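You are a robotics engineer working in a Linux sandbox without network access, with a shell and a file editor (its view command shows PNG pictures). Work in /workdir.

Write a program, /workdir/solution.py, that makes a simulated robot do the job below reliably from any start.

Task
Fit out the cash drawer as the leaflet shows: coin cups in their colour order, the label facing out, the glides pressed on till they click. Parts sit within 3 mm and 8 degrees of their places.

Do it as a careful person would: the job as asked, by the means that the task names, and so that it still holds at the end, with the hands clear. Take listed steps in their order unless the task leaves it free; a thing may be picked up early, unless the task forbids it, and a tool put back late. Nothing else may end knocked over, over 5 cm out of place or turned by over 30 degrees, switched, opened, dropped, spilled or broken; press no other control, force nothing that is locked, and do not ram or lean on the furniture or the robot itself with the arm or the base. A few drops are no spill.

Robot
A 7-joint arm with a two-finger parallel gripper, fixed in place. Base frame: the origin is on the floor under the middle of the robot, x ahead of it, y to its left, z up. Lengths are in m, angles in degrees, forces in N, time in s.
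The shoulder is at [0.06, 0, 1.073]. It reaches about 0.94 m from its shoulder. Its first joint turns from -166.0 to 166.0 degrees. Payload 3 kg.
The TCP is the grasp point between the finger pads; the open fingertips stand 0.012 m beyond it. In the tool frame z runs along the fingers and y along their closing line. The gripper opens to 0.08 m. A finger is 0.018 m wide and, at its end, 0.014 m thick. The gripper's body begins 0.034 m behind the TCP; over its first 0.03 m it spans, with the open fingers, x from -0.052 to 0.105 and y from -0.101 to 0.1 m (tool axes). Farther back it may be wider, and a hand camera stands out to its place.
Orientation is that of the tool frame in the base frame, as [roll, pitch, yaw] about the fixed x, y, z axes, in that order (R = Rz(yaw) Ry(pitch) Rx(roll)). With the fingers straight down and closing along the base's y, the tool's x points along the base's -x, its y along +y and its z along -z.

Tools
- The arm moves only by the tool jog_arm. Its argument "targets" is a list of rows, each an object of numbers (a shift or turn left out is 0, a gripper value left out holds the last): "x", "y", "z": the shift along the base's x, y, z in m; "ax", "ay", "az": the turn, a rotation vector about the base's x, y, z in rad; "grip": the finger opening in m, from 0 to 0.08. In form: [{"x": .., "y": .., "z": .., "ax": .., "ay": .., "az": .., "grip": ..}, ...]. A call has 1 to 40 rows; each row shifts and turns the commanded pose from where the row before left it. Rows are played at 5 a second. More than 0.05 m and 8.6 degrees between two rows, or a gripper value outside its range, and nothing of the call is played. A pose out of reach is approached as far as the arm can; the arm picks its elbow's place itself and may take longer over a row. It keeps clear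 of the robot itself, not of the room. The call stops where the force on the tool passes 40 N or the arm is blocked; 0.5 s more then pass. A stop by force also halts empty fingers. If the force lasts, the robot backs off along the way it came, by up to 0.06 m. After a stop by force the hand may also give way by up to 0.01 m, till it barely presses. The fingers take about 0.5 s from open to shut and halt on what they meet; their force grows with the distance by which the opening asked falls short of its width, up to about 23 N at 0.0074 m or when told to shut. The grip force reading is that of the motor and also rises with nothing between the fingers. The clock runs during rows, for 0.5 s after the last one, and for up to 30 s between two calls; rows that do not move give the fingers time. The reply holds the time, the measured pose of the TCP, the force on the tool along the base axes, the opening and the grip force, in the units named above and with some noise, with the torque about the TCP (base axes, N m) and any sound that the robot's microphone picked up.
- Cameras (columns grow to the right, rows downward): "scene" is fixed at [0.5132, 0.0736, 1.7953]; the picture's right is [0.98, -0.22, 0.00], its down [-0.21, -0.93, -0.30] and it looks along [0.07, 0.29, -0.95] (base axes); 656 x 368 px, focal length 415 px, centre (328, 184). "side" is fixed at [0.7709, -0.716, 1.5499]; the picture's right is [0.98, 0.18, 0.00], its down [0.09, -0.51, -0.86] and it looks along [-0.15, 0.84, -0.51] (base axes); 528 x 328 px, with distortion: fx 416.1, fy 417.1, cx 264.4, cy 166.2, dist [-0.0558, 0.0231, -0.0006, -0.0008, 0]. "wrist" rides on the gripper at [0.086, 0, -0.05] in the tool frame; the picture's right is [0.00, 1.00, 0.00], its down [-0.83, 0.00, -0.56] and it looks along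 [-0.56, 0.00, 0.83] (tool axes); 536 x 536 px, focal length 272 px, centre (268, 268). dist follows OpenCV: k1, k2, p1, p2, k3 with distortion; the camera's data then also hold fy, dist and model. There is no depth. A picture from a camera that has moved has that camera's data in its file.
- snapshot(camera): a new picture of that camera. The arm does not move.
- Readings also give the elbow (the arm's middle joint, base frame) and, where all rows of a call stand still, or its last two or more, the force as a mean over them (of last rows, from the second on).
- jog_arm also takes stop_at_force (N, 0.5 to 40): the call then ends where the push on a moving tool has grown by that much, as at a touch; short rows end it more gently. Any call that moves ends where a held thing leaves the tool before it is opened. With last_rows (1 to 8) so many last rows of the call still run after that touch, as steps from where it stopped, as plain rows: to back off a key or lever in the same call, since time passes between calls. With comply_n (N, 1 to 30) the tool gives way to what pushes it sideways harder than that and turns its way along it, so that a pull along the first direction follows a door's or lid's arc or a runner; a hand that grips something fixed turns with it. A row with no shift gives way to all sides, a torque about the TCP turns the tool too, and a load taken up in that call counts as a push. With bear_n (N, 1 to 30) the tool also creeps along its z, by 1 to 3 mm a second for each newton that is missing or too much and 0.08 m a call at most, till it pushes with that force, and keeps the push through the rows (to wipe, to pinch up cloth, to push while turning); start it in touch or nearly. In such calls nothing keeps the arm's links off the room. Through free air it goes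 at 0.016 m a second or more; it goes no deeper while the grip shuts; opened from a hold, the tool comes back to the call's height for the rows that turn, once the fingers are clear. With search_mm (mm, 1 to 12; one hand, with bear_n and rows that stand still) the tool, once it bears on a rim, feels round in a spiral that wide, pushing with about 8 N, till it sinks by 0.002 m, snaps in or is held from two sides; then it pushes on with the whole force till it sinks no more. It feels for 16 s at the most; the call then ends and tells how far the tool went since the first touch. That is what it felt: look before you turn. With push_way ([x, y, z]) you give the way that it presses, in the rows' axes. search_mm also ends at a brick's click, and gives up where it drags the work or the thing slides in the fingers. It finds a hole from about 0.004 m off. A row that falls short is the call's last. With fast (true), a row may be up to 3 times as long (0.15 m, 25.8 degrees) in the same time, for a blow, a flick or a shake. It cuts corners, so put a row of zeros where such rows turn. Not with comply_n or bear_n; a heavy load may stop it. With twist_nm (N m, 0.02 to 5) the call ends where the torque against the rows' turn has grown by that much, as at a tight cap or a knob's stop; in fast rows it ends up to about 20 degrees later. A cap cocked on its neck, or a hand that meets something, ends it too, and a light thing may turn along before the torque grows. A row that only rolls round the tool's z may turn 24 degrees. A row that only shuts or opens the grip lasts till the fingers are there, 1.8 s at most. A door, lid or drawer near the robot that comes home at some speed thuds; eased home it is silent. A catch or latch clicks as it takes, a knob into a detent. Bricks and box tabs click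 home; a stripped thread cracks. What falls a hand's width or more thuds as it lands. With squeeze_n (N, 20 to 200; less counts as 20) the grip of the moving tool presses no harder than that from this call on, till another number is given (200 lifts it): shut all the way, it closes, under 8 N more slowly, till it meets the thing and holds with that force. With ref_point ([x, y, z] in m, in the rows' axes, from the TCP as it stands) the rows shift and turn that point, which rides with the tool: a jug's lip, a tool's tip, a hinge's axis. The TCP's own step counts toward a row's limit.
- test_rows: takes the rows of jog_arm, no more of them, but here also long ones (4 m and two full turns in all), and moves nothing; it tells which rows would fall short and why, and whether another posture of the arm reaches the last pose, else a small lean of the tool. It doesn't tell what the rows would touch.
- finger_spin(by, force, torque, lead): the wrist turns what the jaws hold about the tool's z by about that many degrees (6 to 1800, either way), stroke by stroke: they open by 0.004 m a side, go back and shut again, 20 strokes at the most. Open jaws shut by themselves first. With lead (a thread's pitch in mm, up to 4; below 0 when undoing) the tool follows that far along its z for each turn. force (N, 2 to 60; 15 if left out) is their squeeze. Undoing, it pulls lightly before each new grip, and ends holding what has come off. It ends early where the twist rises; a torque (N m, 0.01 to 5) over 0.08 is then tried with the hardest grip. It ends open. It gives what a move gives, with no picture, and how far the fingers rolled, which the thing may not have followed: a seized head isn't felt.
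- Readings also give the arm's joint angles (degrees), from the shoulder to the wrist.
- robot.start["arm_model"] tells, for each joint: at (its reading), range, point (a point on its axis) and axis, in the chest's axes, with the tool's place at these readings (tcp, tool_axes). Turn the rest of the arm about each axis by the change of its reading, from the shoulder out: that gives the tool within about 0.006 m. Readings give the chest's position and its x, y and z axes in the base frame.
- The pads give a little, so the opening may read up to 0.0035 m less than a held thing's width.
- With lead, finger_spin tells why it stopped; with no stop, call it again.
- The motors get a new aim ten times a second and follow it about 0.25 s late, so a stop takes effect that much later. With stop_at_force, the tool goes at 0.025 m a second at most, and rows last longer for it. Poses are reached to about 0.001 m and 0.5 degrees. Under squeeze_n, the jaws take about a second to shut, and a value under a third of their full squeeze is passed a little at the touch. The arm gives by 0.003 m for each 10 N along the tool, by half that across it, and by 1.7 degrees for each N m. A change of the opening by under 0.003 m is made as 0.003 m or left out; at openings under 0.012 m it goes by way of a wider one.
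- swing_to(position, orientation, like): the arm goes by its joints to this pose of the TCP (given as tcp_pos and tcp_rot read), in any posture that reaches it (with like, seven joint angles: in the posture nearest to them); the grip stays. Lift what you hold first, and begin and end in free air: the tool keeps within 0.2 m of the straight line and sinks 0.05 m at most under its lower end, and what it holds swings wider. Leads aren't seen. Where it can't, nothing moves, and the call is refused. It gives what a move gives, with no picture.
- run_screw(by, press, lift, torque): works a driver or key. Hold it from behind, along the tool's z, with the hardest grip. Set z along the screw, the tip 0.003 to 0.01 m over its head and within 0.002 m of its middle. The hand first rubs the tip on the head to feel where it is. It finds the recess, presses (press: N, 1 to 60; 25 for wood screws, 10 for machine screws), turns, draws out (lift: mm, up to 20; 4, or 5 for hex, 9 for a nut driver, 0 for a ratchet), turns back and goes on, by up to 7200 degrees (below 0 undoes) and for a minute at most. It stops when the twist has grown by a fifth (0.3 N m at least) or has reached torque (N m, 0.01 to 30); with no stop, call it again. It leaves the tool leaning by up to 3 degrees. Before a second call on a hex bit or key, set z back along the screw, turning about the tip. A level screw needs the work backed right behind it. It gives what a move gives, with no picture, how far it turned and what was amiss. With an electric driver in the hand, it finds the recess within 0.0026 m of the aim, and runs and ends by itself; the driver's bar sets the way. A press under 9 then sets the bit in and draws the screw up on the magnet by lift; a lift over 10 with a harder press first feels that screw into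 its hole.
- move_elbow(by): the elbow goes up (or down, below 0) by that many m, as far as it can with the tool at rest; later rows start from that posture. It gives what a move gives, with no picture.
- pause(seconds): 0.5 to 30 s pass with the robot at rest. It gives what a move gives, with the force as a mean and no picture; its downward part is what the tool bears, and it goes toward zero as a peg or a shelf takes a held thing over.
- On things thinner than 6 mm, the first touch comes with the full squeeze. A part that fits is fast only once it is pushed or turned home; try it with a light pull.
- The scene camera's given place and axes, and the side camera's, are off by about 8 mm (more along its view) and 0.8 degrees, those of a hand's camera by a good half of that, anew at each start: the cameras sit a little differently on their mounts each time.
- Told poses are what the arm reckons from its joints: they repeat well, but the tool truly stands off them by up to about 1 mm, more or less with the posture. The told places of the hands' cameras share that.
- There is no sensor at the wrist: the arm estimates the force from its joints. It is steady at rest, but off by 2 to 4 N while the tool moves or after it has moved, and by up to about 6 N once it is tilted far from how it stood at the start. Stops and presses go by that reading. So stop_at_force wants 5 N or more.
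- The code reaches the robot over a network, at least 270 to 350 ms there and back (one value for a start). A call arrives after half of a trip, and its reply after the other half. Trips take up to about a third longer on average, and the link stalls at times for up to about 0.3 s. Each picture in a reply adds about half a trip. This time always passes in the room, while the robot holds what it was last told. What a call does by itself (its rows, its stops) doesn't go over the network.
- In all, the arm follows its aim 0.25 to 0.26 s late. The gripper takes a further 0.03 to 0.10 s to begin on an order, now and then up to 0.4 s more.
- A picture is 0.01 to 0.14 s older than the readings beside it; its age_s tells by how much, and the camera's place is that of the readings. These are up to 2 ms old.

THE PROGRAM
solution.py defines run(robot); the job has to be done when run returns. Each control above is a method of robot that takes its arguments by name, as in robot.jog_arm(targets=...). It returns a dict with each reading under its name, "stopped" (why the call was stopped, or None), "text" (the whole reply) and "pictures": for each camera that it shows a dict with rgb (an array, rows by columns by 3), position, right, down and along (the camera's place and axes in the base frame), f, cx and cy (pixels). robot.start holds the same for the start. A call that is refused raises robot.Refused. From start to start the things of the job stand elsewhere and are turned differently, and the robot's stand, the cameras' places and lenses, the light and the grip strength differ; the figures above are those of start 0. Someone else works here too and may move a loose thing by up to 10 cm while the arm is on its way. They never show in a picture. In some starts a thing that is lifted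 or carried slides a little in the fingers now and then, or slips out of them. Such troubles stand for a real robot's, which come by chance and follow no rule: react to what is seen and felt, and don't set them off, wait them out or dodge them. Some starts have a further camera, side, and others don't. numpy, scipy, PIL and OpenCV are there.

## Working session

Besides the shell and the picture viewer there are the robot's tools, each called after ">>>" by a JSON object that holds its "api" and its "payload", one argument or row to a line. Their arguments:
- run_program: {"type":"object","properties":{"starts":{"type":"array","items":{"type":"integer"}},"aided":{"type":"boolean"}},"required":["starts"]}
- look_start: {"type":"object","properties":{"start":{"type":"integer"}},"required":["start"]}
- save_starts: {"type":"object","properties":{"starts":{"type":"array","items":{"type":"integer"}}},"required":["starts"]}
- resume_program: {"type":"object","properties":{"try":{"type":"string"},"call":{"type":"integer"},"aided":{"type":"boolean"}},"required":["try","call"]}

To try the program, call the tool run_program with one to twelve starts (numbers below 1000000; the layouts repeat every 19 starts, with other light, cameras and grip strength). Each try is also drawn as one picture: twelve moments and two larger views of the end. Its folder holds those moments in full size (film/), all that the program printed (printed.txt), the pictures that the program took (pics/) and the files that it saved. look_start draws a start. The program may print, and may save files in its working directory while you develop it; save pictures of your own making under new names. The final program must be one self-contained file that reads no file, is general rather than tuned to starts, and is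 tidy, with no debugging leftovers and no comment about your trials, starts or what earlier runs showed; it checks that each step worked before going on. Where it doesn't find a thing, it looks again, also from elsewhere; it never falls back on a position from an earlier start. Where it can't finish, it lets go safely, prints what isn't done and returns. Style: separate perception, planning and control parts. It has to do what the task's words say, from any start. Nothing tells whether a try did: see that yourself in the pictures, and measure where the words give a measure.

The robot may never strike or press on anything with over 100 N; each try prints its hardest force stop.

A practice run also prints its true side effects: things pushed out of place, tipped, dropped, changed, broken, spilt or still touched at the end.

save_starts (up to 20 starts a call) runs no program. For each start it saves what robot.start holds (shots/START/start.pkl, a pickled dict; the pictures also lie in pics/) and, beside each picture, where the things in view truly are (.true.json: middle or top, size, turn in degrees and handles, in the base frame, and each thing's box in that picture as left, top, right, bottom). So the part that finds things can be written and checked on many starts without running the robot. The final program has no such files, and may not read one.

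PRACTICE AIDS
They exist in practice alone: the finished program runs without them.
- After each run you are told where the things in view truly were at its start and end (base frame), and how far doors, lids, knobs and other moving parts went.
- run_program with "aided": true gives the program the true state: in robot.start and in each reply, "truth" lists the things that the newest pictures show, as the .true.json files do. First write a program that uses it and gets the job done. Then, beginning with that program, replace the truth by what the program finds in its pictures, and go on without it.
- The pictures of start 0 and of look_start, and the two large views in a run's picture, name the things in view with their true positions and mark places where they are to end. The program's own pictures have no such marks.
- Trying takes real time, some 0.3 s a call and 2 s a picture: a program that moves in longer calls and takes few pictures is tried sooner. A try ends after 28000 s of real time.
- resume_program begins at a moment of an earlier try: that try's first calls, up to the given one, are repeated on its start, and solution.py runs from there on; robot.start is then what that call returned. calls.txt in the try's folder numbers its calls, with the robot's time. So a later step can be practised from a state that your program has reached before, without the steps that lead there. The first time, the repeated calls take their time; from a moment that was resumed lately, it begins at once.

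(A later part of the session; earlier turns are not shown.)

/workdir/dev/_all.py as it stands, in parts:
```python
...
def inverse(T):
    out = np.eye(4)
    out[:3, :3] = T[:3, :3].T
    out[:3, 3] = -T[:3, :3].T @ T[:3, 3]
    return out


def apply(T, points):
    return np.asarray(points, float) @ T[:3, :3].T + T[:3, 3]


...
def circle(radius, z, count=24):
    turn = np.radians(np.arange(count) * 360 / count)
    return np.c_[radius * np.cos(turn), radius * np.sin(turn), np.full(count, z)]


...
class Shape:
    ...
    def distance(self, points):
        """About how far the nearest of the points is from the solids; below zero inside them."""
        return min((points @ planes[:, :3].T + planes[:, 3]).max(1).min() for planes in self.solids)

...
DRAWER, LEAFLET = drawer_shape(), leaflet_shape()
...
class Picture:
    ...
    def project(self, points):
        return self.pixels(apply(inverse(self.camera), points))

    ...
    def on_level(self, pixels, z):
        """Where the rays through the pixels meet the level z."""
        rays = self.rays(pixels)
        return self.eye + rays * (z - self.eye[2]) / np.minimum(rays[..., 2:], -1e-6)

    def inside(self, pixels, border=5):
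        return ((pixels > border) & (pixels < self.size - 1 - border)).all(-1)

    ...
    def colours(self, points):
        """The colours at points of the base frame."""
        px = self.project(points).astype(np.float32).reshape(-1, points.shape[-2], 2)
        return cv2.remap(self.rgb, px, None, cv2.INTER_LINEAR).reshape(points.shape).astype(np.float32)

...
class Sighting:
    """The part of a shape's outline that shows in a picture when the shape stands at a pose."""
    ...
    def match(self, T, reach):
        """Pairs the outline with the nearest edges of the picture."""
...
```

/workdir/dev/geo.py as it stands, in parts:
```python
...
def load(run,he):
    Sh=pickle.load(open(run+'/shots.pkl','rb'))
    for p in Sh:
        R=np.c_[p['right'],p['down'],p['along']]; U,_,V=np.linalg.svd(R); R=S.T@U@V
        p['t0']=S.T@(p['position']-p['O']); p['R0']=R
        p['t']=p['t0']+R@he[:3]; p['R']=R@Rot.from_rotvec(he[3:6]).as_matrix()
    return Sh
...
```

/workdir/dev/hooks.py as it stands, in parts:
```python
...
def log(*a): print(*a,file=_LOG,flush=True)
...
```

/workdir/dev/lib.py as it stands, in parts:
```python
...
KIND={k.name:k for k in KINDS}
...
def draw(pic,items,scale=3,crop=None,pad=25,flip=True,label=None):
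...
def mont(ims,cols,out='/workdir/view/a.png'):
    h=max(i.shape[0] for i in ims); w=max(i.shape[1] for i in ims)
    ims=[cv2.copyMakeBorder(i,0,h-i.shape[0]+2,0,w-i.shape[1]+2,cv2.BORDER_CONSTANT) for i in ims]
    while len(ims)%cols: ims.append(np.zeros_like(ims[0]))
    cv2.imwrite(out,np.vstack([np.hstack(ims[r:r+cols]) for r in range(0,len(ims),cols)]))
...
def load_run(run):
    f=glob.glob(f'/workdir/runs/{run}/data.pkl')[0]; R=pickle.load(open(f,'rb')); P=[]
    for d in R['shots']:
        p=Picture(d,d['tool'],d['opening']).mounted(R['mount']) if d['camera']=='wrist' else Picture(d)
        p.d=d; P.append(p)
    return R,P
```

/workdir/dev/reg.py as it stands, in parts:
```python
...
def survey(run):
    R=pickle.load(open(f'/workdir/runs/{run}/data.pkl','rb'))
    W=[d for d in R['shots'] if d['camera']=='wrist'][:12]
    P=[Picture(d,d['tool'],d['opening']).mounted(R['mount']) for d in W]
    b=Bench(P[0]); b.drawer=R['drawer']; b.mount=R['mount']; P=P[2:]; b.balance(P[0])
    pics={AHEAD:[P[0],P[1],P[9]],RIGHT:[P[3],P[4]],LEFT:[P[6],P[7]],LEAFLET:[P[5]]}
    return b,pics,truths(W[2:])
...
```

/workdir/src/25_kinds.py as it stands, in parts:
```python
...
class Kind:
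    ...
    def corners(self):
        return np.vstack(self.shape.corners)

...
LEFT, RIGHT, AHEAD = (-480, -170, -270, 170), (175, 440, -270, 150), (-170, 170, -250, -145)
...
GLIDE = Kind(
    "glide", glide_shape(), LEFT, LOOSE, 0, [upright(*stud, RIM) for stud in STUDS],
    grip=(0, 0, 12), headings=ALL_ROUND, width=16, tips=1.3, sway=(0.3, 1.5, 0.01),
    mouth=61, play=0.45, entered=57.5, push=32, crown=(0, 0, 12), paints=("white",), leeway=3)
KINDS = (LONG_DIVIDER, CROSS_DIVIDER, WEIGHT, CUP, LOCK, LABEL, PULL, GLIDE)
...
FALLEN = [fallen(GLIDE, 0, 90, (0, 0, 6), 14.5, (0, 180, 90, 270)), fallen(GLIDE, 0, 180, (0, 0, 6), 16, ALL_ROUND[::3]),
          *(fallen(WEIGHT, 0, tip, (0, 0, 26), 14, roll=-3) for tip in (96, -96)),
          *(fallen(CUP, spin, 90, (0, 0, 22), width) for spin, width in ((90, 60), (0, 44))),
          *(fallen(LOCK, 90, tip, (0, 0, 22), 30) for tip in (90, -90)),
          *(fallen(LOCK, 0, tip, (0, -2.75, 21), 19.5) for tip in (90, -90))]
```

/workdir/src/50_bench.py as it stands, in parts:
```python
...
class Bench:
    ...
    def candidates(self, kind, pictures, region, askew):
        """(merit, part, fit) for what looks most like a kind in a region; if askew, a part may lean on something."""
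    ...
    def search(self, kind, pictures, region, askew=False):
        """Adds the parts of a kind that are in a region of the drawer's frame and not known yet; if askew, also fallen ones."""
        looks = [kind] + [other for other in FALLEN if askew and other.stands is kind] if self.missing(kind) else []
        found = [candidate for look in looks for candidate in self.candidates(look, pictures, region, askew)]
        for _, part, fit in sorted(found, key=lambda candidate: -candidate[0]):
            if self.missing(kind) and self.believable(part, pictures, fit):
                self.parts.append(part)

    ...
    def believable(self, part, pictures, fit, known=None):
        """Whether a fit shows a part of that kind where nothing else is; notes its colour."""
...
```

```bash
cd /workdir; cat dev/v.py; sed -n 466,480p runs/023_start4/log.txt | cut -c1-150; sed -n 100,125p runs/023_start4/log.txt | cut -c1-170; for r in runs/01[79]_start*; do grep -A4 -E "stop_at_force': 32" $r/log.txt | grep -E "stop_at_force': 32" | grep -v snap | sed "s|^|$r |" | cut -c1-120; done
```

```text
from lib import *
# v.py run cols size idx[:x0,y0,x1,y1]...  (-o overlay of the model as it stood at the next picture)
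a=sys.argv[1:]; ov='-o' in a; a=[x for x in a if x!='-o']
R,P=load_run(a[0]); ims=[]
for f in a[3:]:
    crop=None
    if ':' in f: f,c=f.split(':'); crop=tuple(int(x) for x in c.split(','))
    i=int(f); p=P[i]; items=[]
    if ov:
        items=p.d.get('overlay') 
        items=[(DRAWER if n=='drawer' else KIND[n].shape,T) for n,T in items] if items else [(DRAWER,R['drawer'])]
    ims.append(draw(p,items,scale=int(a[2]),crop=crop or (0,0,*p.size),flip=p.tool is not None,label=i))
mont(ims,int(a[1]))
  PRESSED glide 38 -5.41
  SECURE glide False [0. 0. 0. 0. 0. 0.]
[436] jog_arm 1  [-154.99  -76.99  123.99] F [1.0, -1.4, 0.1] op 0.0 stops so far: 1, the hardest at 156 N
[437] jog_arm 1  [-155.27  -76.99  124.49] F [1.3, -0.2, 0.1] op 0.0258 stops so far: 1, the hardest at 156 N
[439] pic 90 t=1265.7 q=[21.3, 17.6, 37.8, 135.2, -20.2, 32.4, 9.8]
  refit glide False [0. 0. 0. 0. 0. 0.] [(np.float64(0.36), 22), (np.float64(0.48), 32), (np.float64(0.32), 19)] est-true [  -0.56 -155.94    0.31] ti
  SETBACK in sight the glide is not where it was
  SETBACK in fetch the glide is not where it was
FAILED the glide is not where it was
[440] jog_arm 1  [-155.27  -76.99  124.49] F [1.3, -0.3, 0.2] op 0.0258 stops so far: 1, the hardest at 156 N
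[442] pic 91 t=1269.1 q=[21.3, 17.6, 37.8, 135.2, -20.2, 32.4, 9.8]
  refit glide False [0. 0. 0. 0. 0. 0.] [(np.float64(0.3), 18), (np.float64(0.36), 24), (np.float64(0.26), 20)] est-true [  -0.56 -155.94    0.31] til
  SETBACK in sight the glide is not where it was
ERR the glide is not where it was
[443] jog_arm 1  [-155.27  -76.99  124.49] F [1.3, -0.3, 0.2] op 0.0258 stops so far: 1, the hardest at 156 N
[91] jog_arm 5 {'stop_at_force': 8.0} [-373.79  -35.95   34.49] F [0.8, -0.5, 1.0] op 0.0258 
[92] jog_arm 1  [-373.79  -35.81   34.49] F [0.7, -0.4, 1.2] op 0.0146 
[93] jog_arm 5  [-374.08  -35.24   54.79] F [0.6, -1.1, -0.4] op 0.0146 
  TAKEN glide white [-373.55  -35.31   17.85   -0.     -0.      0.  ] heading 120 lean 0 [-0.31  0.    0.33  0.    0.1  -0.  ]
[94] jog_arm 17  [-154.61   79.77   94.69] F [0.6, -1.2, 1.8] op 0.0146 
[96] pic 21 t=242.2 q=[20.3, 47.4, 42.3, 99.2, -40.6, 49.8, 25.8]
  in_hand [-0.14  0.31 -0.45 -0.6  -0.35 -0.  ] [(np.float64(0.96), 53)] est-true [0.37 0.59 0.22] tilt 0
  drawer_in [ 0.82 -0.37 -0.73] [-0.01 -0.02 -0.03] 0.95 210
[97] jog_arm 5 {'stop_at_force': 8.0} [-154.82   79.7    84.99] F [1.5, -1.4, 2.0] op 0.0146 
[98] jog_arm 5 {'stop_at_force': 8.0} [-154.68   79.84   79.99] F [1.2, 0.2, 2.1] op 0.0146 
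[99] jog_arm 3 {'stop_at_force': 8.0} [-154.25   78.43   80.29] F [1.2, -1.3, 1.1] op 0.0146 
[100] jog_arm 3 {'stop_at_force': 8.0} [-154.32   78.92   79.79] F [-0.5, 0.5, 0.9] op 0.0146 
[101] jog_arm 8 {'stop_at_force': 8.0} [-154.46   79.35   70.69] F [-1.0, -2.7, 6.6] op 0.0146 
  INSERTED glide [ 0.44  0.24  0.61 -0.13  0.03  0.04]
[102] jog_arm 1  [-154.54   79.28   70.79] F [0.1, -0.6, 1.6] op 0.0255 
[103] jog_arm 5  [-154.18   79.07  108.89] F [0.4, -1.5, 0.1] op 0.0255 
[104] jog_arm 1  [-154.47   79.07  108.69] F [0.5, -1.9, 0.3] op 0.0 
[105] jog_arm 1  [-154.25   79.98  108.79] F [1.9, -1.4, 0.5] op 0.0 
[106] jog_arm 5 {'stop_at_force': 8.0} [-155.03   81.33   90.59] F [1.3, -0.4, 1.9] op 0.0 
[107] jog_arm 28 {'stop_at_force': 32} [-154.46   81.33   76.19] F [1.0, -2.2, 5.4] op 0.0 heard: snap | stopped in row 26: the force on the tool changed by as much as wa
[108] jog_arm 4  [-154.82   80.83  100.09] F [1.3, -1.0, -0.8] op 0.0 
  PRESSED glide 32 -1.62
  SECURE glide True [0. 0. 0. 0. 0. 0.]
FITTED
[109] jog_arm 7  [-377.14   73.58   86.49] F [1.0, -0.5, 0.5] op 0.0 
[110] jog_arm 1  [-377.35   73.51   86.39] F [1.1, -0.5, 0.6] op 0.0258 
runs/019_start9 [461] jog_arm 29 {'stop_at_force': 32} [-155.73  -77.01   78.15] F [-0.7, -4.0, 5.1] op 0.0 stopped in r
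```

```bash
cd /workdir; python dev/v.py 023_start4 3 2 88:120,60,420,360 89:120,60,420,360 90:120,60,420,360; grep -n -A22 "^\[453\]" runs/019_start9/log.txt | cut -c1-190
```

```text
548:[453] jog_arm 5 {'stop_at_force': 8.0} [-153.4   -77.22   81.55] F [-0.3, -1.3, 0.1] op 0.0151 
549-[454] jog_arm 5 {'stop_at_force': 8.0} [-154.39  -76.8    76.25] F [-0.3, -1.7, 1.5] op 0.0151 
550-[455] jog_arm 8 {'stop_at_force': 8.0} [-154.39  -76.51   66.25] F [1.9, -1.0, 1.2] op 0.0151 heard: snap | stopped in row 8: the force on the tool changed by as much as was asked; the c
551-  INSERTED glide [ 0.49  0.71  0.14 -0.08 -0.29  0.19]
552-[456] jog_arm 1  [-154.46  -76.58   66.15] F [1.5, -1.0, 0.4] op 0.026 
553-[457] jog_arm 5  [-154.32  -77.29  106.35] F [-0.2, -0.3, -2.5] op 0.026 
554-[458] jog_arm 1  [-154.46  -77.15  106.35] F [0.0, -0.4, -2.4] op 0.0 
555-[459] jog_arm 1  [-155.38  -76.94  106.25] F [0.4, -1.0, -1.6] op 0.0 
556-[460] jog_arm 4 {'stop_at_force': 8.0} [-155.52  -76.51   91.15] F [-0.5, -1.4, 0.8] op 0.0 
557-[461] jog_arm 29 {'stop_at_force': 32} [-155.73  -77.01   78.15] F [-0.7, -4.0, 5.1] op 0.0 stopped in row 24: the force on the tool changed by as much as was asked; the commanded pose n
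558-[462] jog_arm 4  [-155.17  -77.01  102.45] F [0.3, -0.6, -2.0] op 0.0 
559-  PRESSED glide 32 0.35
560-  SECURE glide True [0. 0. 0. 0. 0. 0.]
561-[463] jog_arm 7  [-216.46   75.1    86.65] F [1.8, -1.3, 0.5] op 0.0 
562-[464] jog_arm 1  [-216.39   75.03   86.55] F [1.7, -1.3, 0.4] op 0.026 
563-[466] pic 60 t=930.1 q=[57.7, 52.8, -1.1, 75.2, -2.3, 48.8, 43.5]
564-  refit glide True [ 0.56  1.08  0.05 -0.    0.    0.  ] [(np.float64(0.95), 73), (np.float64(0.95), 73), (np.float64(0.43), 33)] est-true [-61.04 152.57 -36.3 ] tilt 0
565-[467] jog_arm 6 {'stop_at_force': 8.0} [-216.17   75.8    57.55] F [0.6, -0.8, 1.1] op 0.026 
566-[468] jog_arm 5 {'stop_at_force': 8.0} [-216.1    75.59   48.05] F [0.8, -1.4, -0.2] op 0.026 
567-[469] jog_arm 5 {'stop_at_force': 8.0} [-215.61   76.09   38.25] F [1.1, -2.8, 1.2] op 0.026 
568-[470] jog_arm 4 {'stop_at_force': 8.0} [-215.82   75.87   31.85] F [1.8, -1.1, -0.2] op 0.026 
569-[471] jog_arm 1  [-215.75   75.95   31.85] F [1.7, -0.9, -0.3] op 0.0151 
570-[472] jog_arm 5  [-215.75   75.8    51.95] F [0.0, -0.7, -3.4] op 0.0151 
```

View /workdir/view/a.png

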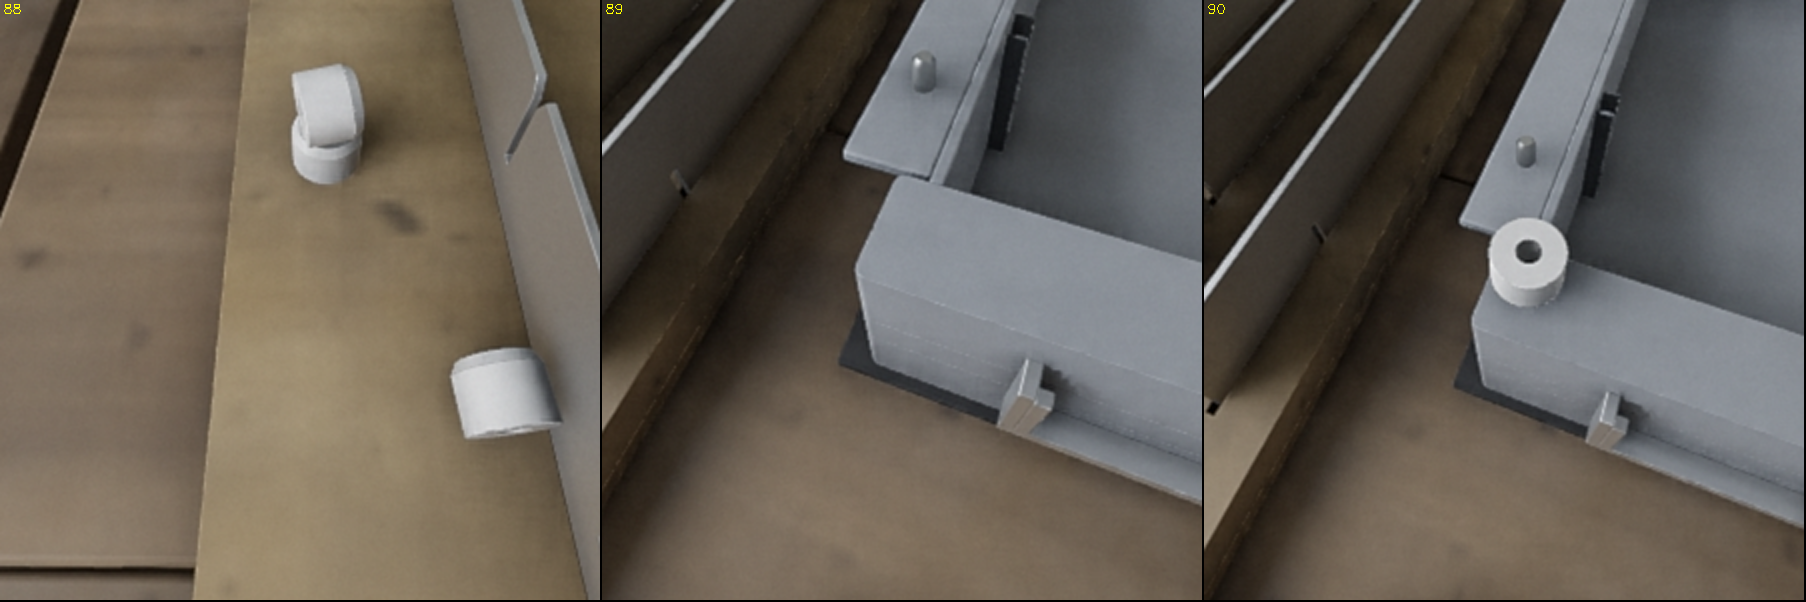

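```bash
cd /workdir; python - <<'E'
import re,glob,collections
d=collections.defaultdict(list)
for r in sorted(glob.glob('runs/01[789]_start*')):
    k=None
    for l in open(r+'/log.txt'):
        m=re.match(r'\s+TAKEN (\w+( divider| weight| cup)?)',l)
        if m:k=m.group(1)
        m=re.search(r'in_hand.*float64\(([\d.]+)\), (\d+)\)',l)
        if m:d[k].append((float(m.group(1)),int(m.group(2))))
for k,v in d.items(): print(k,len(v),sorted(v)[:8], 'mincount',min(c for _,c in v))
E
cat dev/reg.py; cat dev/more.py; cat dev/lib.py
```

```text
note weight 58 [(0.29, 33), (0.43, 57), (0.43, 59), (0.46, 63), (0.52, 66), (0.55, 64), (0.57, 75), (0.66, 80)] mincount 33
coin cup 46 [(0.72, 111), (0.73, 113), (0.75, 122), (0.75, 125), (0.77, 134), (0.79, 123), (0.79, 124), (0.79, 125)] mincount 111
lock 12 [(0.78, 75), (0.82, 79), (0.82, 80), (0.84, 49), (0.85, 50), (0.88, 52), (0.88, 67), (0.89, 58)] mincount 49
label 15 [(0.52, 26), (0.52, 26), (0.54, 27), (0.56, 31), (0.65, 34), (0.71, 40), (0.72, 43), (0.72, 61)] mincount 26
pull 9 [(0.84, 113), (0.88, 110), (0.9, 113), (0.91, 114), (0.93, 115), (0.94, 118), (0.94, 119), (0.94, 119)] mincount 110
glide 38 [(0.55, 27), (0.6, 31), (0.69, 36), (0.7, 37), (0.71, 35), (0.75, 40), (0.79, 42), (0.79, 46)] mincount 27
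None 16 [(0.78, 47), (0.79, 44), (0.81, 54), (0.82, 63), (0.83, 64), (0.85, 52), (0.87, 48), (0.87, 67)] mincount 44
from lib import *
def truths(shots):
    seen={}
    for d in shots:
        tr=d.get('truth') or []
        L=tr if isinstance(tr,list) else sum([v for v in tr.values() if isinstance(v,list)],[])
        for t in L:
            if isinstance(t,dict) and 'centre' in t: seen[(t['name'],tuple(np.round(t['centre'],2)))]=t
    return list(seen.values())
def survey(run):
    R=pickle.load(open(f'/workdir/runs/{run}/data.pkl','rb'))
    W=[d for d in R['shots'] if d['camera']=='wrist'][:12]
    P=[Picture(d,d['tool'],d['opening']).mounted(R['mount']) for d in W]
    b=Bench(P[0]); b.drawer=R['drawer']; b.mount=R['mount']; P=P[2:]; b.balance(P[0])
    pics={AHEAD:[P[0],P[1],P[9]],RIGHT:[P[3],P[4]],LEFT:[P[6],P[7]],LEAFLET:[P[5]]}
    return b,pics,truths(W[2:])
def check(b,L):
    out=[f'MISSING {k.name}' for k in KINDS if b.missing(k)]
    for p in b.parts:
        c=p.kind.corners; mid=apply(p.pose,(c.min(0)+c.max(0))/2)
        M=[t for t in L if p.kind.name.split()[-1] in t['name']]
        if not M: continue
        t=min(M,key=lambda t:np.linalg.norm(1000*np.array(t['centre'])-mid)); e=(mid-1000*np.array(t['centre']))@b.drawer[:3,:3]
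        if np.linalg.norm(e)>4 and p.kind is not GLIDE or p.colour and p.colour not in t['name']: out.append(f'{p.kind.name} {p.colour or ""} {e.round(1)}')
    return out
if __name__=='__main__':
    runs=sys.argv[1:] or [r for r in sorted(os.listdir('/workdir/runs')) if r>='015' and os.path.exists(f'/workdir/runs/{r}/data.pkl') and r[:3]!='018']
    for run in runs:
        b,pics,L=survey(run)
        for k in KINDS: b.search(k,pics[k.store],k.store)
        print(run,len(L),check(b,L),flush=True)
def _loc(T): return inverse(_ST['job'].bench.drawer)@T
def _truth(part):
    tr=_ST['robot'].truth
    if not tr: return ''
    L=tr if isinstance(tr,list) else sum([v for v in tr.values() if isinstance(v,list)],[])
    c=np.vstack(part.kind.shape.corners); mid=apply(part.pose,(c.min(0)+c.max(0))/2); D=_ST['job'].bench.drawer
    L=[t for t in L if isinstance(t,dict) and 'centre' in t and part.kind.name.split()[-1] in t['name']]
    if not L: return ''
    t=min(L,key=lambda t:np.linalg.norm(1000*np.array(t['centre'])-mid))
    return f"est-true {(mid-1000*np.array(t['centre']))@D[:3,:3]} tilt {t['tilt']}"
def _ov(*it): _SH[-1].setdefault('overlay',[]).extend(it)
_fits=[]
_wrap(_G,'fit_edges',lambda r,*a,**k:_fits.append(r))
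def _refit(f):
    def g(s,part,picture):
        b=part.pose; _fits.clear(); r=f(s,part,picture); _ov((part.kind.name,part.pose))
        log('  refit',part.kind.name,r,_six(inverse(b)@part.pose),[(round(x.support,2),x.count) for x in _fits],_truth(part)); return r
    return g
Bench.refit=_refit(Bench.refit)
def _inhand(f):
    def g(s,part,picture,held):
        _fits.clear(); r=f(s,part,picture,held); _ov((part.kind.name,picture.tool@r))
        log('  in_hand',_six(inverse(held)@r),[(round(x.support,2),x.count) for x in _fits],_truth(dataclasses.replace(part,pose=picture.tool@r))); return r
    return g
Bench.in_hand=_inhand(Bench.in_hand)
def _din(r,s,p):
    _ov(('drawer',r)); at=p.tool[:3,3].copy(); at[2]=s.drawer[2,3]+50; q=apply(inverse(s.drawer),at)
    log('  drawer_in',apply(inverse(s.drawer)@r,q)-q,turn_of(inverse(s.drawer)@r),round(_fits[-1].support,2),_fits[-1].count)
_wrap(Bench,'drawer_in',_din)
_wrap(Hand,'press',lambda r,s,p,f:log('  PRESSED',p.kind.name,f,round(r,2)))
_wrap(Job,'secure',lambda r,s,p,g,c:log('  SECURE',p.kind.name,r,_six(inverse(g)@p.pose)))
for _n in ('travel','sight','measure','set_down'): _wrap(Hand,_n,lambda *a:0)
_wrap(Job,'fetch',lambda *a:0)
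_wrap(Hand,'set_down',lambda r,s,T:log('  SET DOWN',_six(_loc(T))))
_wrap(Bench,'review',lambda r,s,*a:log('  REVIEW',[(p.kind.name+'*'*bool(p.kind.stands),_loc(p.pose)[:3,3].round().tolist()) for p in s.parts if not p.fitted]))
_wrap(Hand,'lower',lambda r,s,p,*a:log('  INSERTED',s.part.kind.name,_six(inverse(p)@s.arm.tool@s.held)))
_wrap(Hand,'take',lambda r,s,p,g:log('  TAKEN',p.kind.name,p.colour,_six(_loc(p.pose)),'heading',round(wrap(yaw_of(_loc(s.arm.tool))+180)),'lean',round(180-tilt_of(s.arm.tool)),_six(s.held@g)))
_wrap(Job,'survey',lambda r,s:log('  SURVEY',s.order,len(s.bench.parts)))
_wrap(Planner,'righting',lambda r,s,p:log('  RIGHTING',p.kind.name,FALLEN.index(p.kind),_six(_loc(p.pose)),round(180-tilt_of(r[0])),round(180-tilt_of(r[1])),round(tilt_of(r[1]@inverse(r[0])@p.kind.fall)),_loc(r[1])[:3,3]))
import glob, pickle, sys, os
_src=''.join(open(f).read()+'\n\n' for f in sorted(glob.glob('/workdir/src/[0-9]*.py')))
open('/workdir/dev/_all.py','w').write(_src)
exec(compile(_src,'/workdir/dev/_all.py','exec'))
KIND={k.name:k for k in KINDS}
np.set_printoptions(suppress=True,linewidth=200,precision=2)
def tool_of(p):
    T=np.eye(4); T[:3,:3]=Rotation.from_euler('xyz',p['rot'],degrees=True).as_matrix(); T[:3,3]=1000*np.array(p['tcp']); return T
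def load_shots(run):
    out=[]
    for p in pickle.load(open(run+'/shots.pkl','rb')):
        q=Picture(p,tool_of(p),p['opening']*1000); q.name=p['name']; q.O=p['O']*1000; q.truth=p.get('truth'); out.append(q)
    return out
def draw(pic,items,scale=3,crop=None,pad=25,flip=True,label=None):
    px=[]
    for it in items:
        s=Sighting(pic,*it); px.append(s.image(it[1])[0])
    if crop is None:
        a=np.vstack(px+[np.zeros((0,2))]); crop=(0,0,*pic.size) if len(a)==0 else (*np.maximum(a.min(0)-pad,0).astype(int),*np.minimum(a.max(0)+pad,pic.size).astype(int))
    if scale>20: scale=scale/max(crop[2]-crop[0],crop[3]-crop[1])
    im=cv2.resize(pic.rgb[crop[1]:crop[3],crop[0]:crop[2],::-1],None,fx=scale,fy=scale,interpolation=cv2.INTER_CUBIC)
    for a,c in zip(px,itertools.cycle([(0,0,255),(0,255,0),(255,0,255),(255,255,0)])):
        for q in (a-crop[:2]+.5)*scale-.5: cv2.circle(im,tuple((q*16).round().astype(int)),13,c,-1,cv2.LINE_AA,4)
    if flip: im=np.ascontiguousarray(im[::-1,::-1])
    if label is not None: cv2.putText(im,str(label),(3,13),0,.45,(0,255,255),1)
    return im
def mont(ims,cols,out='/workdir/view/a.png'):
    h=max(i.shape[0] for i in ims); w=max(i.shape[1] for i in ims)
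    ims=[cv2.copyMakeBorder(i,0,h-i.shape[0]+2,0,w-i.shape[1]+2,cv2.BORDER_CONSTANT) for i in ims]
    while len(ims)%cols: ims.append(np.zeros_like(ims[0]))
    cv2.imwrite(out,np.vstack([np.hstack(ims[r:r+cols]) for r in range(0,len(ims),cols)]))
def parametric(build,P,views,prior=2.0,reaches=(5,3,2,2),quiet=False,free=None,mount=None):
    """offline: fit named dimensions. build(dict)->Shape; views: (picture,T or func(P)->T,others).
    free=(mm,deg): per-view camera errors kept in picture.err; mount: dict with 'M' refined too"""
    from scipy.spatial import cKDTree
    names=list(P); x0=np.array([P[k] for k in names],float); x=x0.copy(); n=len(x); nv=len(views)
    for p,_,_ in views:
        if not hasattr(p,'err'): p.err=np.zeros(6)
    for reach in reaches:
        if mount is not None:
            for p,_,_ in views: p.camera=p.told@mount['M']@offset(p.err)
        def outl(xx):
            d=dict(zip(names,xx)); return build(type('g',(),d)),d
        sh,d=outl(x); seen=[]; Ts=[]
        for p,T,o in views:
            TT=T(d) if callable(T) else T; Ts.append(TT); seen.append(Sighting(p,sh,TT,o).match(TT,reach))
        err=np.concatenate([-s.distance for s in seen]); tr=np.concatenate([s.weight for s in seen]); J=[]
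        for e in np.eye(n):
            sh2,d2=outl(x+1e-3*e); col=[]; sh2.solids=[]
            for s,(p,T,o) in zip(seen,views):
                TT=T(d2) if callable(T) else T
                if not len(s.points): continue
                pts=sh2.outline(apply(inverse(TT),p.eye))[0]; dd,i=cKDTree(pts).query(s.points)
                col.append(np.where(dd<.02,((p.project(apply(TT,pts[i]))-s.pixels)*s.normals).sum(1)/1e-3,0))
            J.append(np.concatenate(col))
        J=np.array(J).T; pr=np.full(n,prior); cur=x-x0
        if free:
            B=np.zeros((len(err),6*nv+6)); k=0
            for j,(s,T) in enumerate(zip(seen,Ts)):
                c=s.picture.camera; m=len(s.points)
                for a,e in enumerate(np.eye(6)):
                    B[k:k+m,6*j+a]=B[k:k+m,6*nv+a]=(s.misfit(c@inverse(offset(.01*e))@inverse(c)@T)-s.misfit(T))/.01
                k+=m
            J=np.c_[J,B]; pr=np.r_[pr,np.tile(np.repeat(free,3),nv),np.repeat(mount.get('sd',(3,.3)),3)]; cur=np.r_[cur,np.concatenate([p.err for p,_,_ in views]),np.zeros(6)]
        step=np.zeros(len(pr))
        for sc in np.geomspace(reach/2,reach/3,6):
            w=tr/(1+((err+J@step)/sc)**2)**2; H=J.T@(J*w[:,None])+np.diag(pr**-2.)
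            step=-np.linalg.solve(H,J.T@(w*err)+cur/pr**2)
        x=x+step[:n]
        if free:
            for j,(p,_,_) in enumerate(views): p.err=p.err+step[n+6*j:n+6*j+6]
            mount['M']=mount['M']@offset(step[-6:])
    if mount is not None:
        for p,_,_ in views: p.camera=p.told@mount['M']@offset(p.err)
    sd=np.sqrt(np.diag(np.linalg.inv(H)))
    if not quiet: print(' '.join(f'{k}={a:.2f}'+(f'({b:.1f})' if b>.15 else '') for k,a,b in zip(names,x,sd)),'| med',np.median(abs(err[tr>.5])).round(2))
    return dict(zip(names,x))
def load_run(run):
    f=glob.glob(f'/workdir/runs/{run}/data.pkl')[0]; R=pickle.load(open(f,'rb')); P=[]
    for d in R['shots']:
        p=Picture(d,d['tool'],d['opening']).mounted(R['mount']) if d['camera']=='wrist' else Picture(d)
        p.d=d; P.append(p)
    return R,P
```

```bash
cd /workdir; cat > dev/g1.py <<'E'
from reg import *
import re
out=[]
for run in sys.argv[1:]:
    R,P=load_run(run); b,pics,L=survey(run)
    for k in KINDS[:-1]: b.search(k,pics[k.store],k.store)
    lines=open(f'/workdir/runs/{run}/log.txt').read().split('\n'); idx=[]; pairs=[]
    for l in lines:
        m=re.search(r'pic (\d+)',l)
        if m: idx.append(int(m.group(1)))
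        if 'REVIEW' in l: pairs.append(idx[-2:])
    for pr in pairs[:14]:
        ps=[P[i] for i in pr]; x,y=apply(inverse(b.drawer),ps[0].on_level(ps[0].centre,b.drawer[2,3]+20))[:2]
        reg=(x - 220, min(x + 220, RIGHT[1]), max(y - 220, RIGHT[2]), y + 220)
        for look in [GLIDE]+FALLEN[:2]:
            for merit,part,fit in b.candidates(look,ps,reg,True):
                if b.believable(part,ps,fit): out.append((run,pr,([GLIDE]+FALLEN).index(look),part.pose,merit,fit.support,fit.count,[(p.kind.name,p.pose) for p in b.parts]))
        for p in ps: p._gradients={}
    print(run,len(pairs),len(out),flush=True)
pickle.dump(out,open('/workdir/dev/g1_%s.pkl'%sys.argv[1],'wb'))
E
cd dev; (timeout 560 python g1.py 023_start4 & timeout 560 python g1.py 023_start5 023_start6 & wait)
```

```text
023_start5 14 55
023_start4 48 35
023_start6 9 93
```

```bash
cd /workdir/dev; cat > g2.py <<'E'
from reg import *
C=pickle.load(open('g1_023_start4.pkl','rb'))+pickle.load(open('g1_023_start5.pkl','rb'))
LOOK=[GLIDE]+FALLEN; ims=[]; cur=None
for n,(run,pr,li,T,merit,sup,cnt,oth) in enumerate(C):
    if run!=cur: R,P=load_run(run); cur=run
    two=[]
    for i in pr:
        p=P[i]; c=p.project(apply(T,[(0,0,6)]))[0].round().astype(int); c=np.clip(c,18,517)
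        two.append(draw(p,[],scale=2.2,crop=(c[0]-18,c[1]-18,c[0]+18,c[1]+18),label=f'{n} k{li}' if i==pr[0] else f'{sup:.2f}'))
    ims.append(np.hstack(two))
mont(ims,11); print(len(ims))
E
python g2.py
```

```text
128
```

View /workdir/view/a.png

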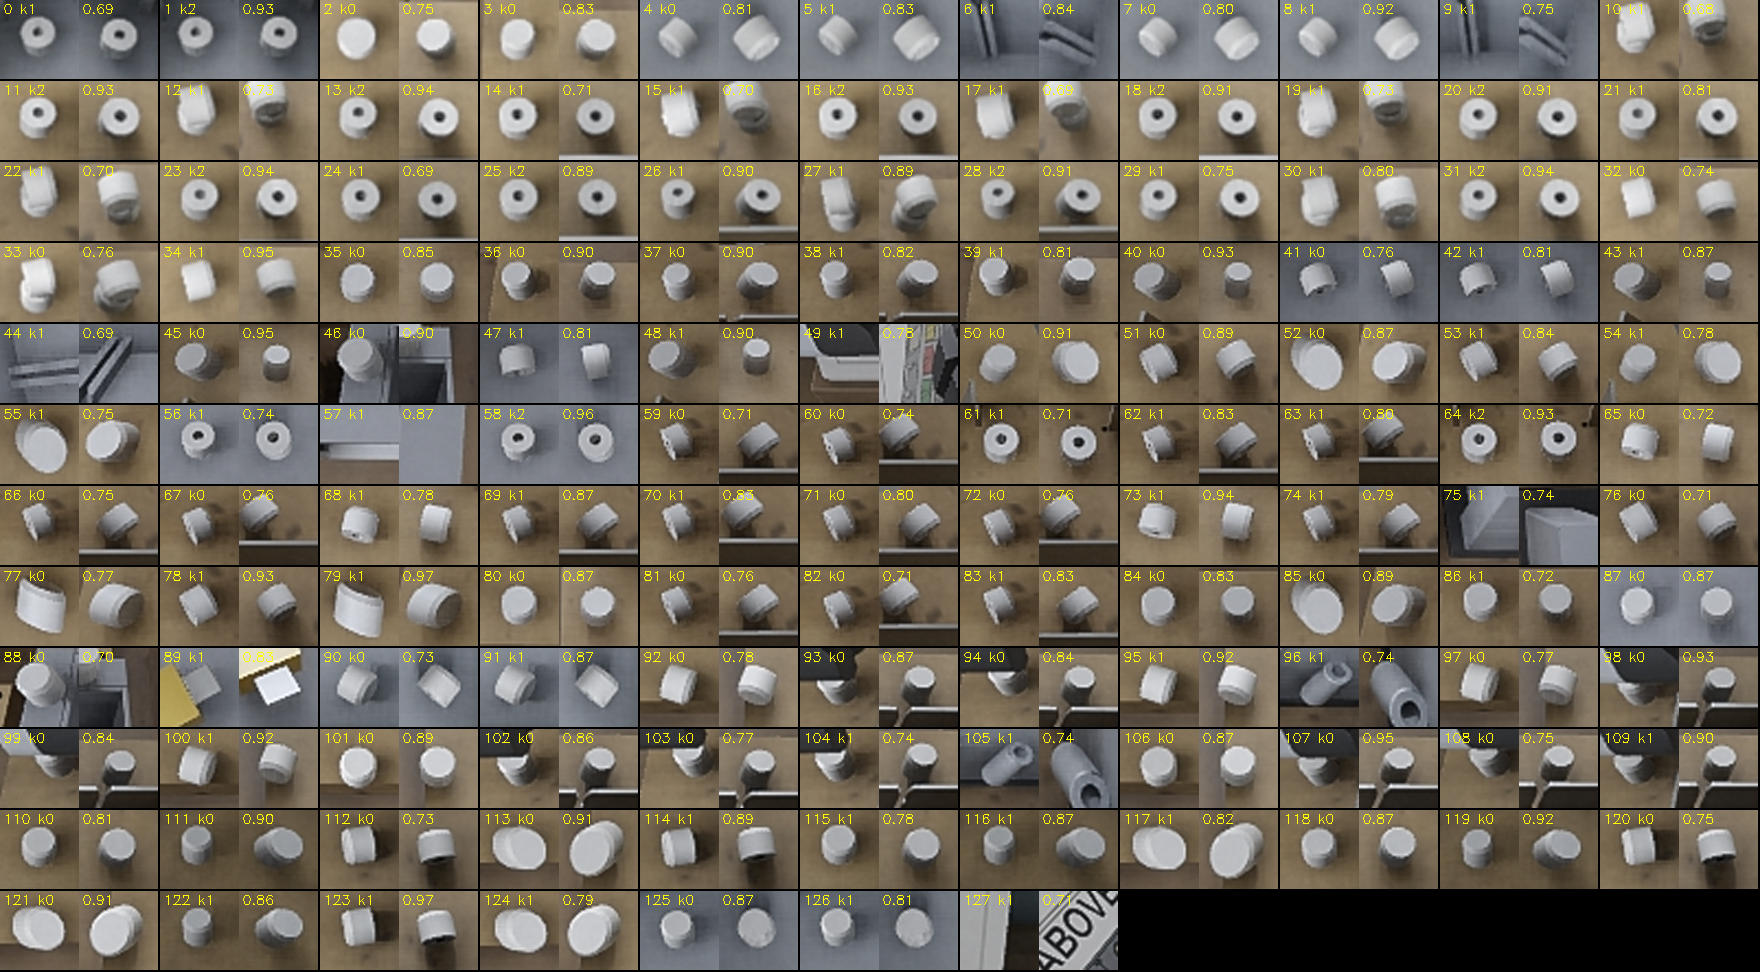

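```bash
cd /workdir/dev; cat > g3.py <<'E'
from reg import *
C=pickle.load(open('g1_023_start4.pkl','rb'))+pickle.load(open('g1_023_start5.pkl','rb'))
LOOK=[GLIDE]+FALLEN; cur=None; FALSE={6,9,44,49,57,75,89,96,105,127}
rows=[]
for n,(run,pr,li,T,merit,sup,cnt,oth) in enumerate(C):
    if run!=cur: R,P=load_run(run); cur=run; b,pics,L=survey(run)
    k=LOOK[li]; others=[(DRAWER,R['drawer']),(LEAFLET,R['drawer'])]+[(KIND[a].shape,t) for a,t in oth]; f=[]
    for i in pr:
        p=P[i]; s=Sighting(p,k.shape,T,others).match(T,2)
        good=(abs(s.distance)<1)&(s.weight>.2)
        mid=apply(T,k.corners.mean(0)); side=np.linalg.svd((mid-p.eye)[None])[2][1:]
        def ring(r):
            q=mid+circle(r,0,16)[:,:2]@side; return p.colours(q).min(1)[p.inside(p.project(q))]
        ins=np.concatenate([ring(r) for r in (3,5)]); out=ring(13)
        f+=[len(s.points)/s.total,good.mean() if len(good) else 0, (np.percentile(ins,75)/np.percentile(out,75)) if len(out) and len(ins) else 0]
    rows.append((n in FALSE,n,li,np.round(f,2),round(DRAWER.distance(apply(inverse(R['drawer']),mid[None])),1),round((inverse(R['drawer'])@T)[2,3],1)))
for r in rows:
    if r[0] or min(r[3][0],r[3][3])<.5 or min(r[3][2],r[3][5])<1.25 or min(r[3][1],r[3][4])<.55: print(*r)
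E
python g3.py
```

```text
True 6 1 [0.38 0.78 0.99 0.43 0.85 1.14] -0.7 12.0
True 9 1 [0.6  0.89 0.88 0.55 0.46 0.92] 2.9 18.0
False 10 1 [1.   0.51 2.05 1.   0.89 0.57] 206.4 0.0
False 12 1 [1.   0.79 2.16 1.   0.66 0.55] 207.2 0.0
False 15 1 [1.   0.55 2.17 1.   0.79 0.67] 209.5 6.0
False 17 1 [1.   0.64 2.18 1.   0.66 0.65] 208.5 6.0
False 19 1 [1.   0.79 2.19 1.   0.68 0.6 ] 207.2 0.0
False 21 1 [1.   0.45 1.92 1.   0.68 1.76] 191.4 18.0
False 43 1 [1.   0.38 2.07 1.   0.35 1.85] 103.7 18.0
True 44 1 [0.62 0.72 1.06 0.62 0.62 0.81] 4.6 18.0
False 46 0 [0.24 0.67 1.62 0.04 1.   1.31] 11.5 6.0
True 49 1 [0.   0.   1.73 0.   0.   0.77] 70.7 0.0
False 54 1 [1.   0.31 2.13 1.   0.51 2.2 ] 105.2 18.0
True 57 1 [0.49 0.87 1.01 0.   0.   1.  ] -1.7 18.0
False 60 0 [1.   0.7  2.31 0.86 0.53 0.74] 205.8 0.0
False 63 1 [1.   0.89 2.2  0.83 0.67 0.81] 205.0 -2.8
False 67 0 [1.   0.66 2.29 0.88 0.59 0.61] 206.4 0.0
False 70 1 [1.   0.94 2.16 0.85 0.7  0.7 ] 207.9 -2.8
False 72 0 [1.   0.58 2.23 0.86 0.56 0.84] 206.8 0.0
True 75 1 [0.26 0.92 1.08 0.23 1.   1.01] -3.4 6.0
False 82 0 [1.   0.57 2.25 0.91 0.47 0.7 ] 206.7 0.0
False 83 1 [1.   0.55 2.24 1.   0.49 2.06] 201.6 18.0
False 88 0 [0.36 0.5  1.64 0.22 0.24 1.54] 21.8 6.0
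True 89 1 [1.   0.6  1.39 1.   0.94 1.25] 97.9 18.0
False 93 0 [0.3  0.83 1.64 0.96 0.84 1.81] 203.7 18.0
False 94 0 [0.36 0.61 1.93 0.96 0.47 1.82] 218.8 0.0
True 96 1 [0.3  0.5  1.55 0.43 0.5  1.37] -5.2 18.0
False 98 0 [0.13 0.5  1.52 0.87 0.94 1.78] 203.7 18.0
False 99 0 [0.25 0.42 1.75 0.93 0.96 1.74] 223.1 0.0
False 102 0 [0.45 0.91 2.4  1.   0.84 1.83] 204.1 18.0
False 103 0 [0.45 0.34 2.   1.   0.94 1.91] 220.6 0.0
True 105 1 [0.34 0.56 1.65 0.45 0.76 1.37] -5.1 18.0
False 107 0 [0.22 1.   2.14 0.89 0.94 1.77] 204.0 18.0
False 108 0 [0.48 0.38 1.85 0.89 0.62 1.79] 220.4 0.0
False 109 1 [0.33 0.94 2.07 0.89 0.86 1.78] 202.1 18.0
False 117 1 [1.   0.5  2.57 1.   0.77 2.22] 83.5 18.0
False 122 1 [1.   0.55 2.37 1.   0.38 2.27] 206.4 18.0
True 127 1 [0.   0.   1.01 0.   0.   1.02] 203.5 12.0
```

```bash
cd /workdir; n=$(grep -n -m1 "stops so far" runs/023_start5/log.txt | cut -d: -f1); sed -n $((n-14)),$((n+5))p runs/023_start5/log.txt | cut -c1-250; grep -h RIGHTING runs/02*/log.txt | cut -c1-140 | uniq | head -40
```

```text
  REVIEW [('long divider', [-332.0, -53.0, 5.0]), ('cross divider', [-292.0, -55.0, 5.0]), ('cross divider', [-252.0, -55.0, 5.0]), ('cross divider', [-212.0, -55.0, 5.0]), ('note weight', [305.0, -26.0, 12.0]), ('note weight', [302.0, -93.0, 12.0]),
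  RIGHTING glide 0 [-277.41 -187.32   18.      0.     -0.     85.02] 12 48 30 [-284.   -190.16   32.75]
[354] jog_arm 14  [-277.43 -187.86   87.87] F [0.0, 0.8, 2.3] op 0.0799 
[355] jog_arm 1  [-277.5  -187.93   87.97] F [-0.5, 0.9, 3.4] op 0.0245 
[357] pic 50 t=852.3 q=[44.2, 9.0, 30.5, 151.5, 4.4, 30.8, -149.0]
  refit glide True [ 0.27  0.14 -0.   -0.03 -0.36 -1.82] [(np.float64(0.9), 44), (np.float64(0.71), 34), (np.float64(0.46), 22)] est-true [-122.08 -267.04  -34.17] tilt 0
[358] jog_arm 6 {'stop_at_force': 8.0} [-277.22 -186.94   59.17] F [-1.6, -0.1, 2.9] op 0.0245 
[359] jog_arm 5 {'stop_at_force': 8.0} [-277.43 -186.87   49.07] F [-1.8, 0.5, 2.2] op 0.0245 
[360] jog_arm 4 {'stop_at_force': 8.0} [-277.01 -187.29   38.77] F [-2.6, 0.3, 2.0] op 0.0245 
[361] jog_arm 5 {'stop_at_force': 8.0} [-277.57 -186.44   32.97] F [-1.4, -0.5, 4.6] op 0.0245 
[362] jog_arm 1  [-277.64 -186.37   32.97] F [-0.5, 0.1, 2.3] op 0.0146 
[363] jog_arm 5  [-277.29 -186.73   52.27] F [-1.0, 1.0, -1.0] op 0.0146 
  TAKEN glide white [-277.52 -187.03   18.      0.24   -0.31   83.2 ] heading -97 lean 12 [-0.7   0.    0.22  0.    0.26  0.  ]
[364] jog_arm 15  [-284.93 -190.26   52.77] F [-2.6, 2.3, 0.5] op 0.0146 
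[365] jog_arm 15 {'stop_at_force': 8.0} [-284.93 -190.68   34.07] F [-1.4, 0.0, 1.6] op 0.0146 stops so far: 1, the hardest at 40 N | stopped in row 15: the force on the tool passed its limit at 40 N (the readings are from after the stop); the comman
[366] jog_arm 1  [-284.72 -190.47   35.57] F [-2.0, 1.8, 0.5] op 0.0146 stops so far: 1, the hardest at 40 N
[367] jog_arm 1  [-284.72 -190.47   35.57] F [-2.0, 1.8, 0.5] op 0.0247 stops so far: 1, the hardest at 40 N
[368] jog_arm 5  [-284.5  -190.68   75.57] F [-2.2, 0.5, 1.8] op 0.0247 stops so far: 1, the hardest at 40 N
[369] jog_arm 27  [-284.94 -212.18  214.57] F [-2.1, 0.0, 1.2] op 0.0247 stops so far: 1, the hardest at 40 N
[370] jog_arm 1  [-284.86 -212.39  214.57] F [-1.2, -0.3, 1.3] op 0.0799 stops so far: 1, the hardest at 40 N
  RIGHTING glide 1 [-88.45  69.45   6.     0.    -0.     0.  ] 8 48 124 [-377.02   23.9    33.69]
  RIGHTING glide 0 [ -16.19   39.29    6.     -0.     -0.   -128.27] 24 48 18 [-377.92   23.66   32.72]
  RIGHTING glide 0 [-370.48   29.49    0.     -0.     -0.    -88.05] 4 48 90 [-375.66   18.05   32.72]
  RIGHTING glide 1 [-356.27   71.62   18.      0.      0.      0.  ] 28 48 104 [-378.45  -35.8    32.72]
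  RIGHTING glide 1 [-355.94   71.39   18.      0.     -0.      0.  ] 28 48 104 [-376.23   24.11   32.72]
  RIGHTING glide 0 [-372.86   26.94    6.      0.      0.    -78.32] 8 48 50 [-374.08   24.69   35.26]
  RIGHTING glide 0 [-374.9    42.96    6.      0.56    0.23  -76.18] 4 48 46 [-372.5    25.11   32.72]
  RIGHTING glide 0 [-370.77   28.63    0.     -0.     -0.    -77.3 ] 36 48 90 [-372.66   18.85   33.73]
  RIGHTING glide 1 [-356.18   71.53   18.     -0.     -0.     -0.  ] 28 48 104 [-376.23   24.11   32.72]
  RIGHTING glide 0 [-372.97   25.78   28.52    2.3     0.63    4.1 ] 24 48 18 [-377.92   23.66   32.72]
  RIGHTING glide 0 [-356.2    71.28   18.      0.      0.   -158.37] 20 48 22 [-379.4   -36.05   32.72]
  RIGHTING glide 1 [-14.29  36.43   6.     0.     0.    -0.  ] 24 48 108 [-376.03   24.16   32.72]
  RIGHTING glide 1 [-342.44 -111.07   18.      0.     -0.     -0.  ] 16 48 116 [-362.99 -111.62   32.61]
  RIGHTING glide 0 [-66.22  53.84   6.     0.     0.   -75.19] 8 48 34 [-372.84  -22.25   32.76]
  RIGHTING glide 0 [-66.11  53.14   6.    -0.12  -0.64 102.97] 4 28 58 [-368.26  -23.2    35.62]
  RIGHTING glide 1 [32.24 10.89  6.    0.   -0.   -0.  ] 24 48 108 [-284.15 -190.7    32.75]
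  RIGHTING glide 1 [-280.97 -167.67   18.      0.      0.     -0.  ] 28 48 104 [-284.2  -190.9    32.75]
  RIGHTING glide 0 [-278.16 -186.1    18.     -0.     -0.    -20.92] 28 48 14 [-284.83 -193.24   32.75]
  RIGHTING glide 0 [-277.41 -187.32   18.      0.     -0.     85.02] 12 48 30 [-284.   -190.16   32.75]
  RIGHTING glide 0 [-365.31  -10.38   15.18   -0.     -0.   -139.79] 28 48 14 [-374.43  -21.82   32.72]
  RIGHTING glide 0 [-361.72  -11.31   18.      0.22    0.32   38.05] 4 48 38 [-371.78  -22.53   33.21]
  RIGHTING lock 6 [ -7.84   0.26   6.     6.43 -28.72  20.83] 0 52 38 [-364.84  -23.28   42.1 ]
  RIGHTING lock 6 [ -7.62  -1.1   12.     5.1  -26.22  21.82] 12 52 26 [-288.31 -184.99   41.9 ]
  RIGHTING glide 0 [ 21.53 -64.38   6.    -0.    -0.   -27.11] 24 48 90 [-229.01 -209.55   32.67]
  RIGHTING glide 0 [-231.22 -204.02   18.     -0.     -0.    -22.03] 28 48 14 [-234.5  -206.86   32.67]
  RIGHTING glide 0 [-366.02 -108.02   18.     -0.     -0.    -96.06] 28 48 14 [-376.31 -108.97   32.72]
  RIGHTING glide 0 [-361.82 -110.6    18.     -0.     -0.   -168.81] 48 28 14 [-371.65 -110.72   32.82]
```

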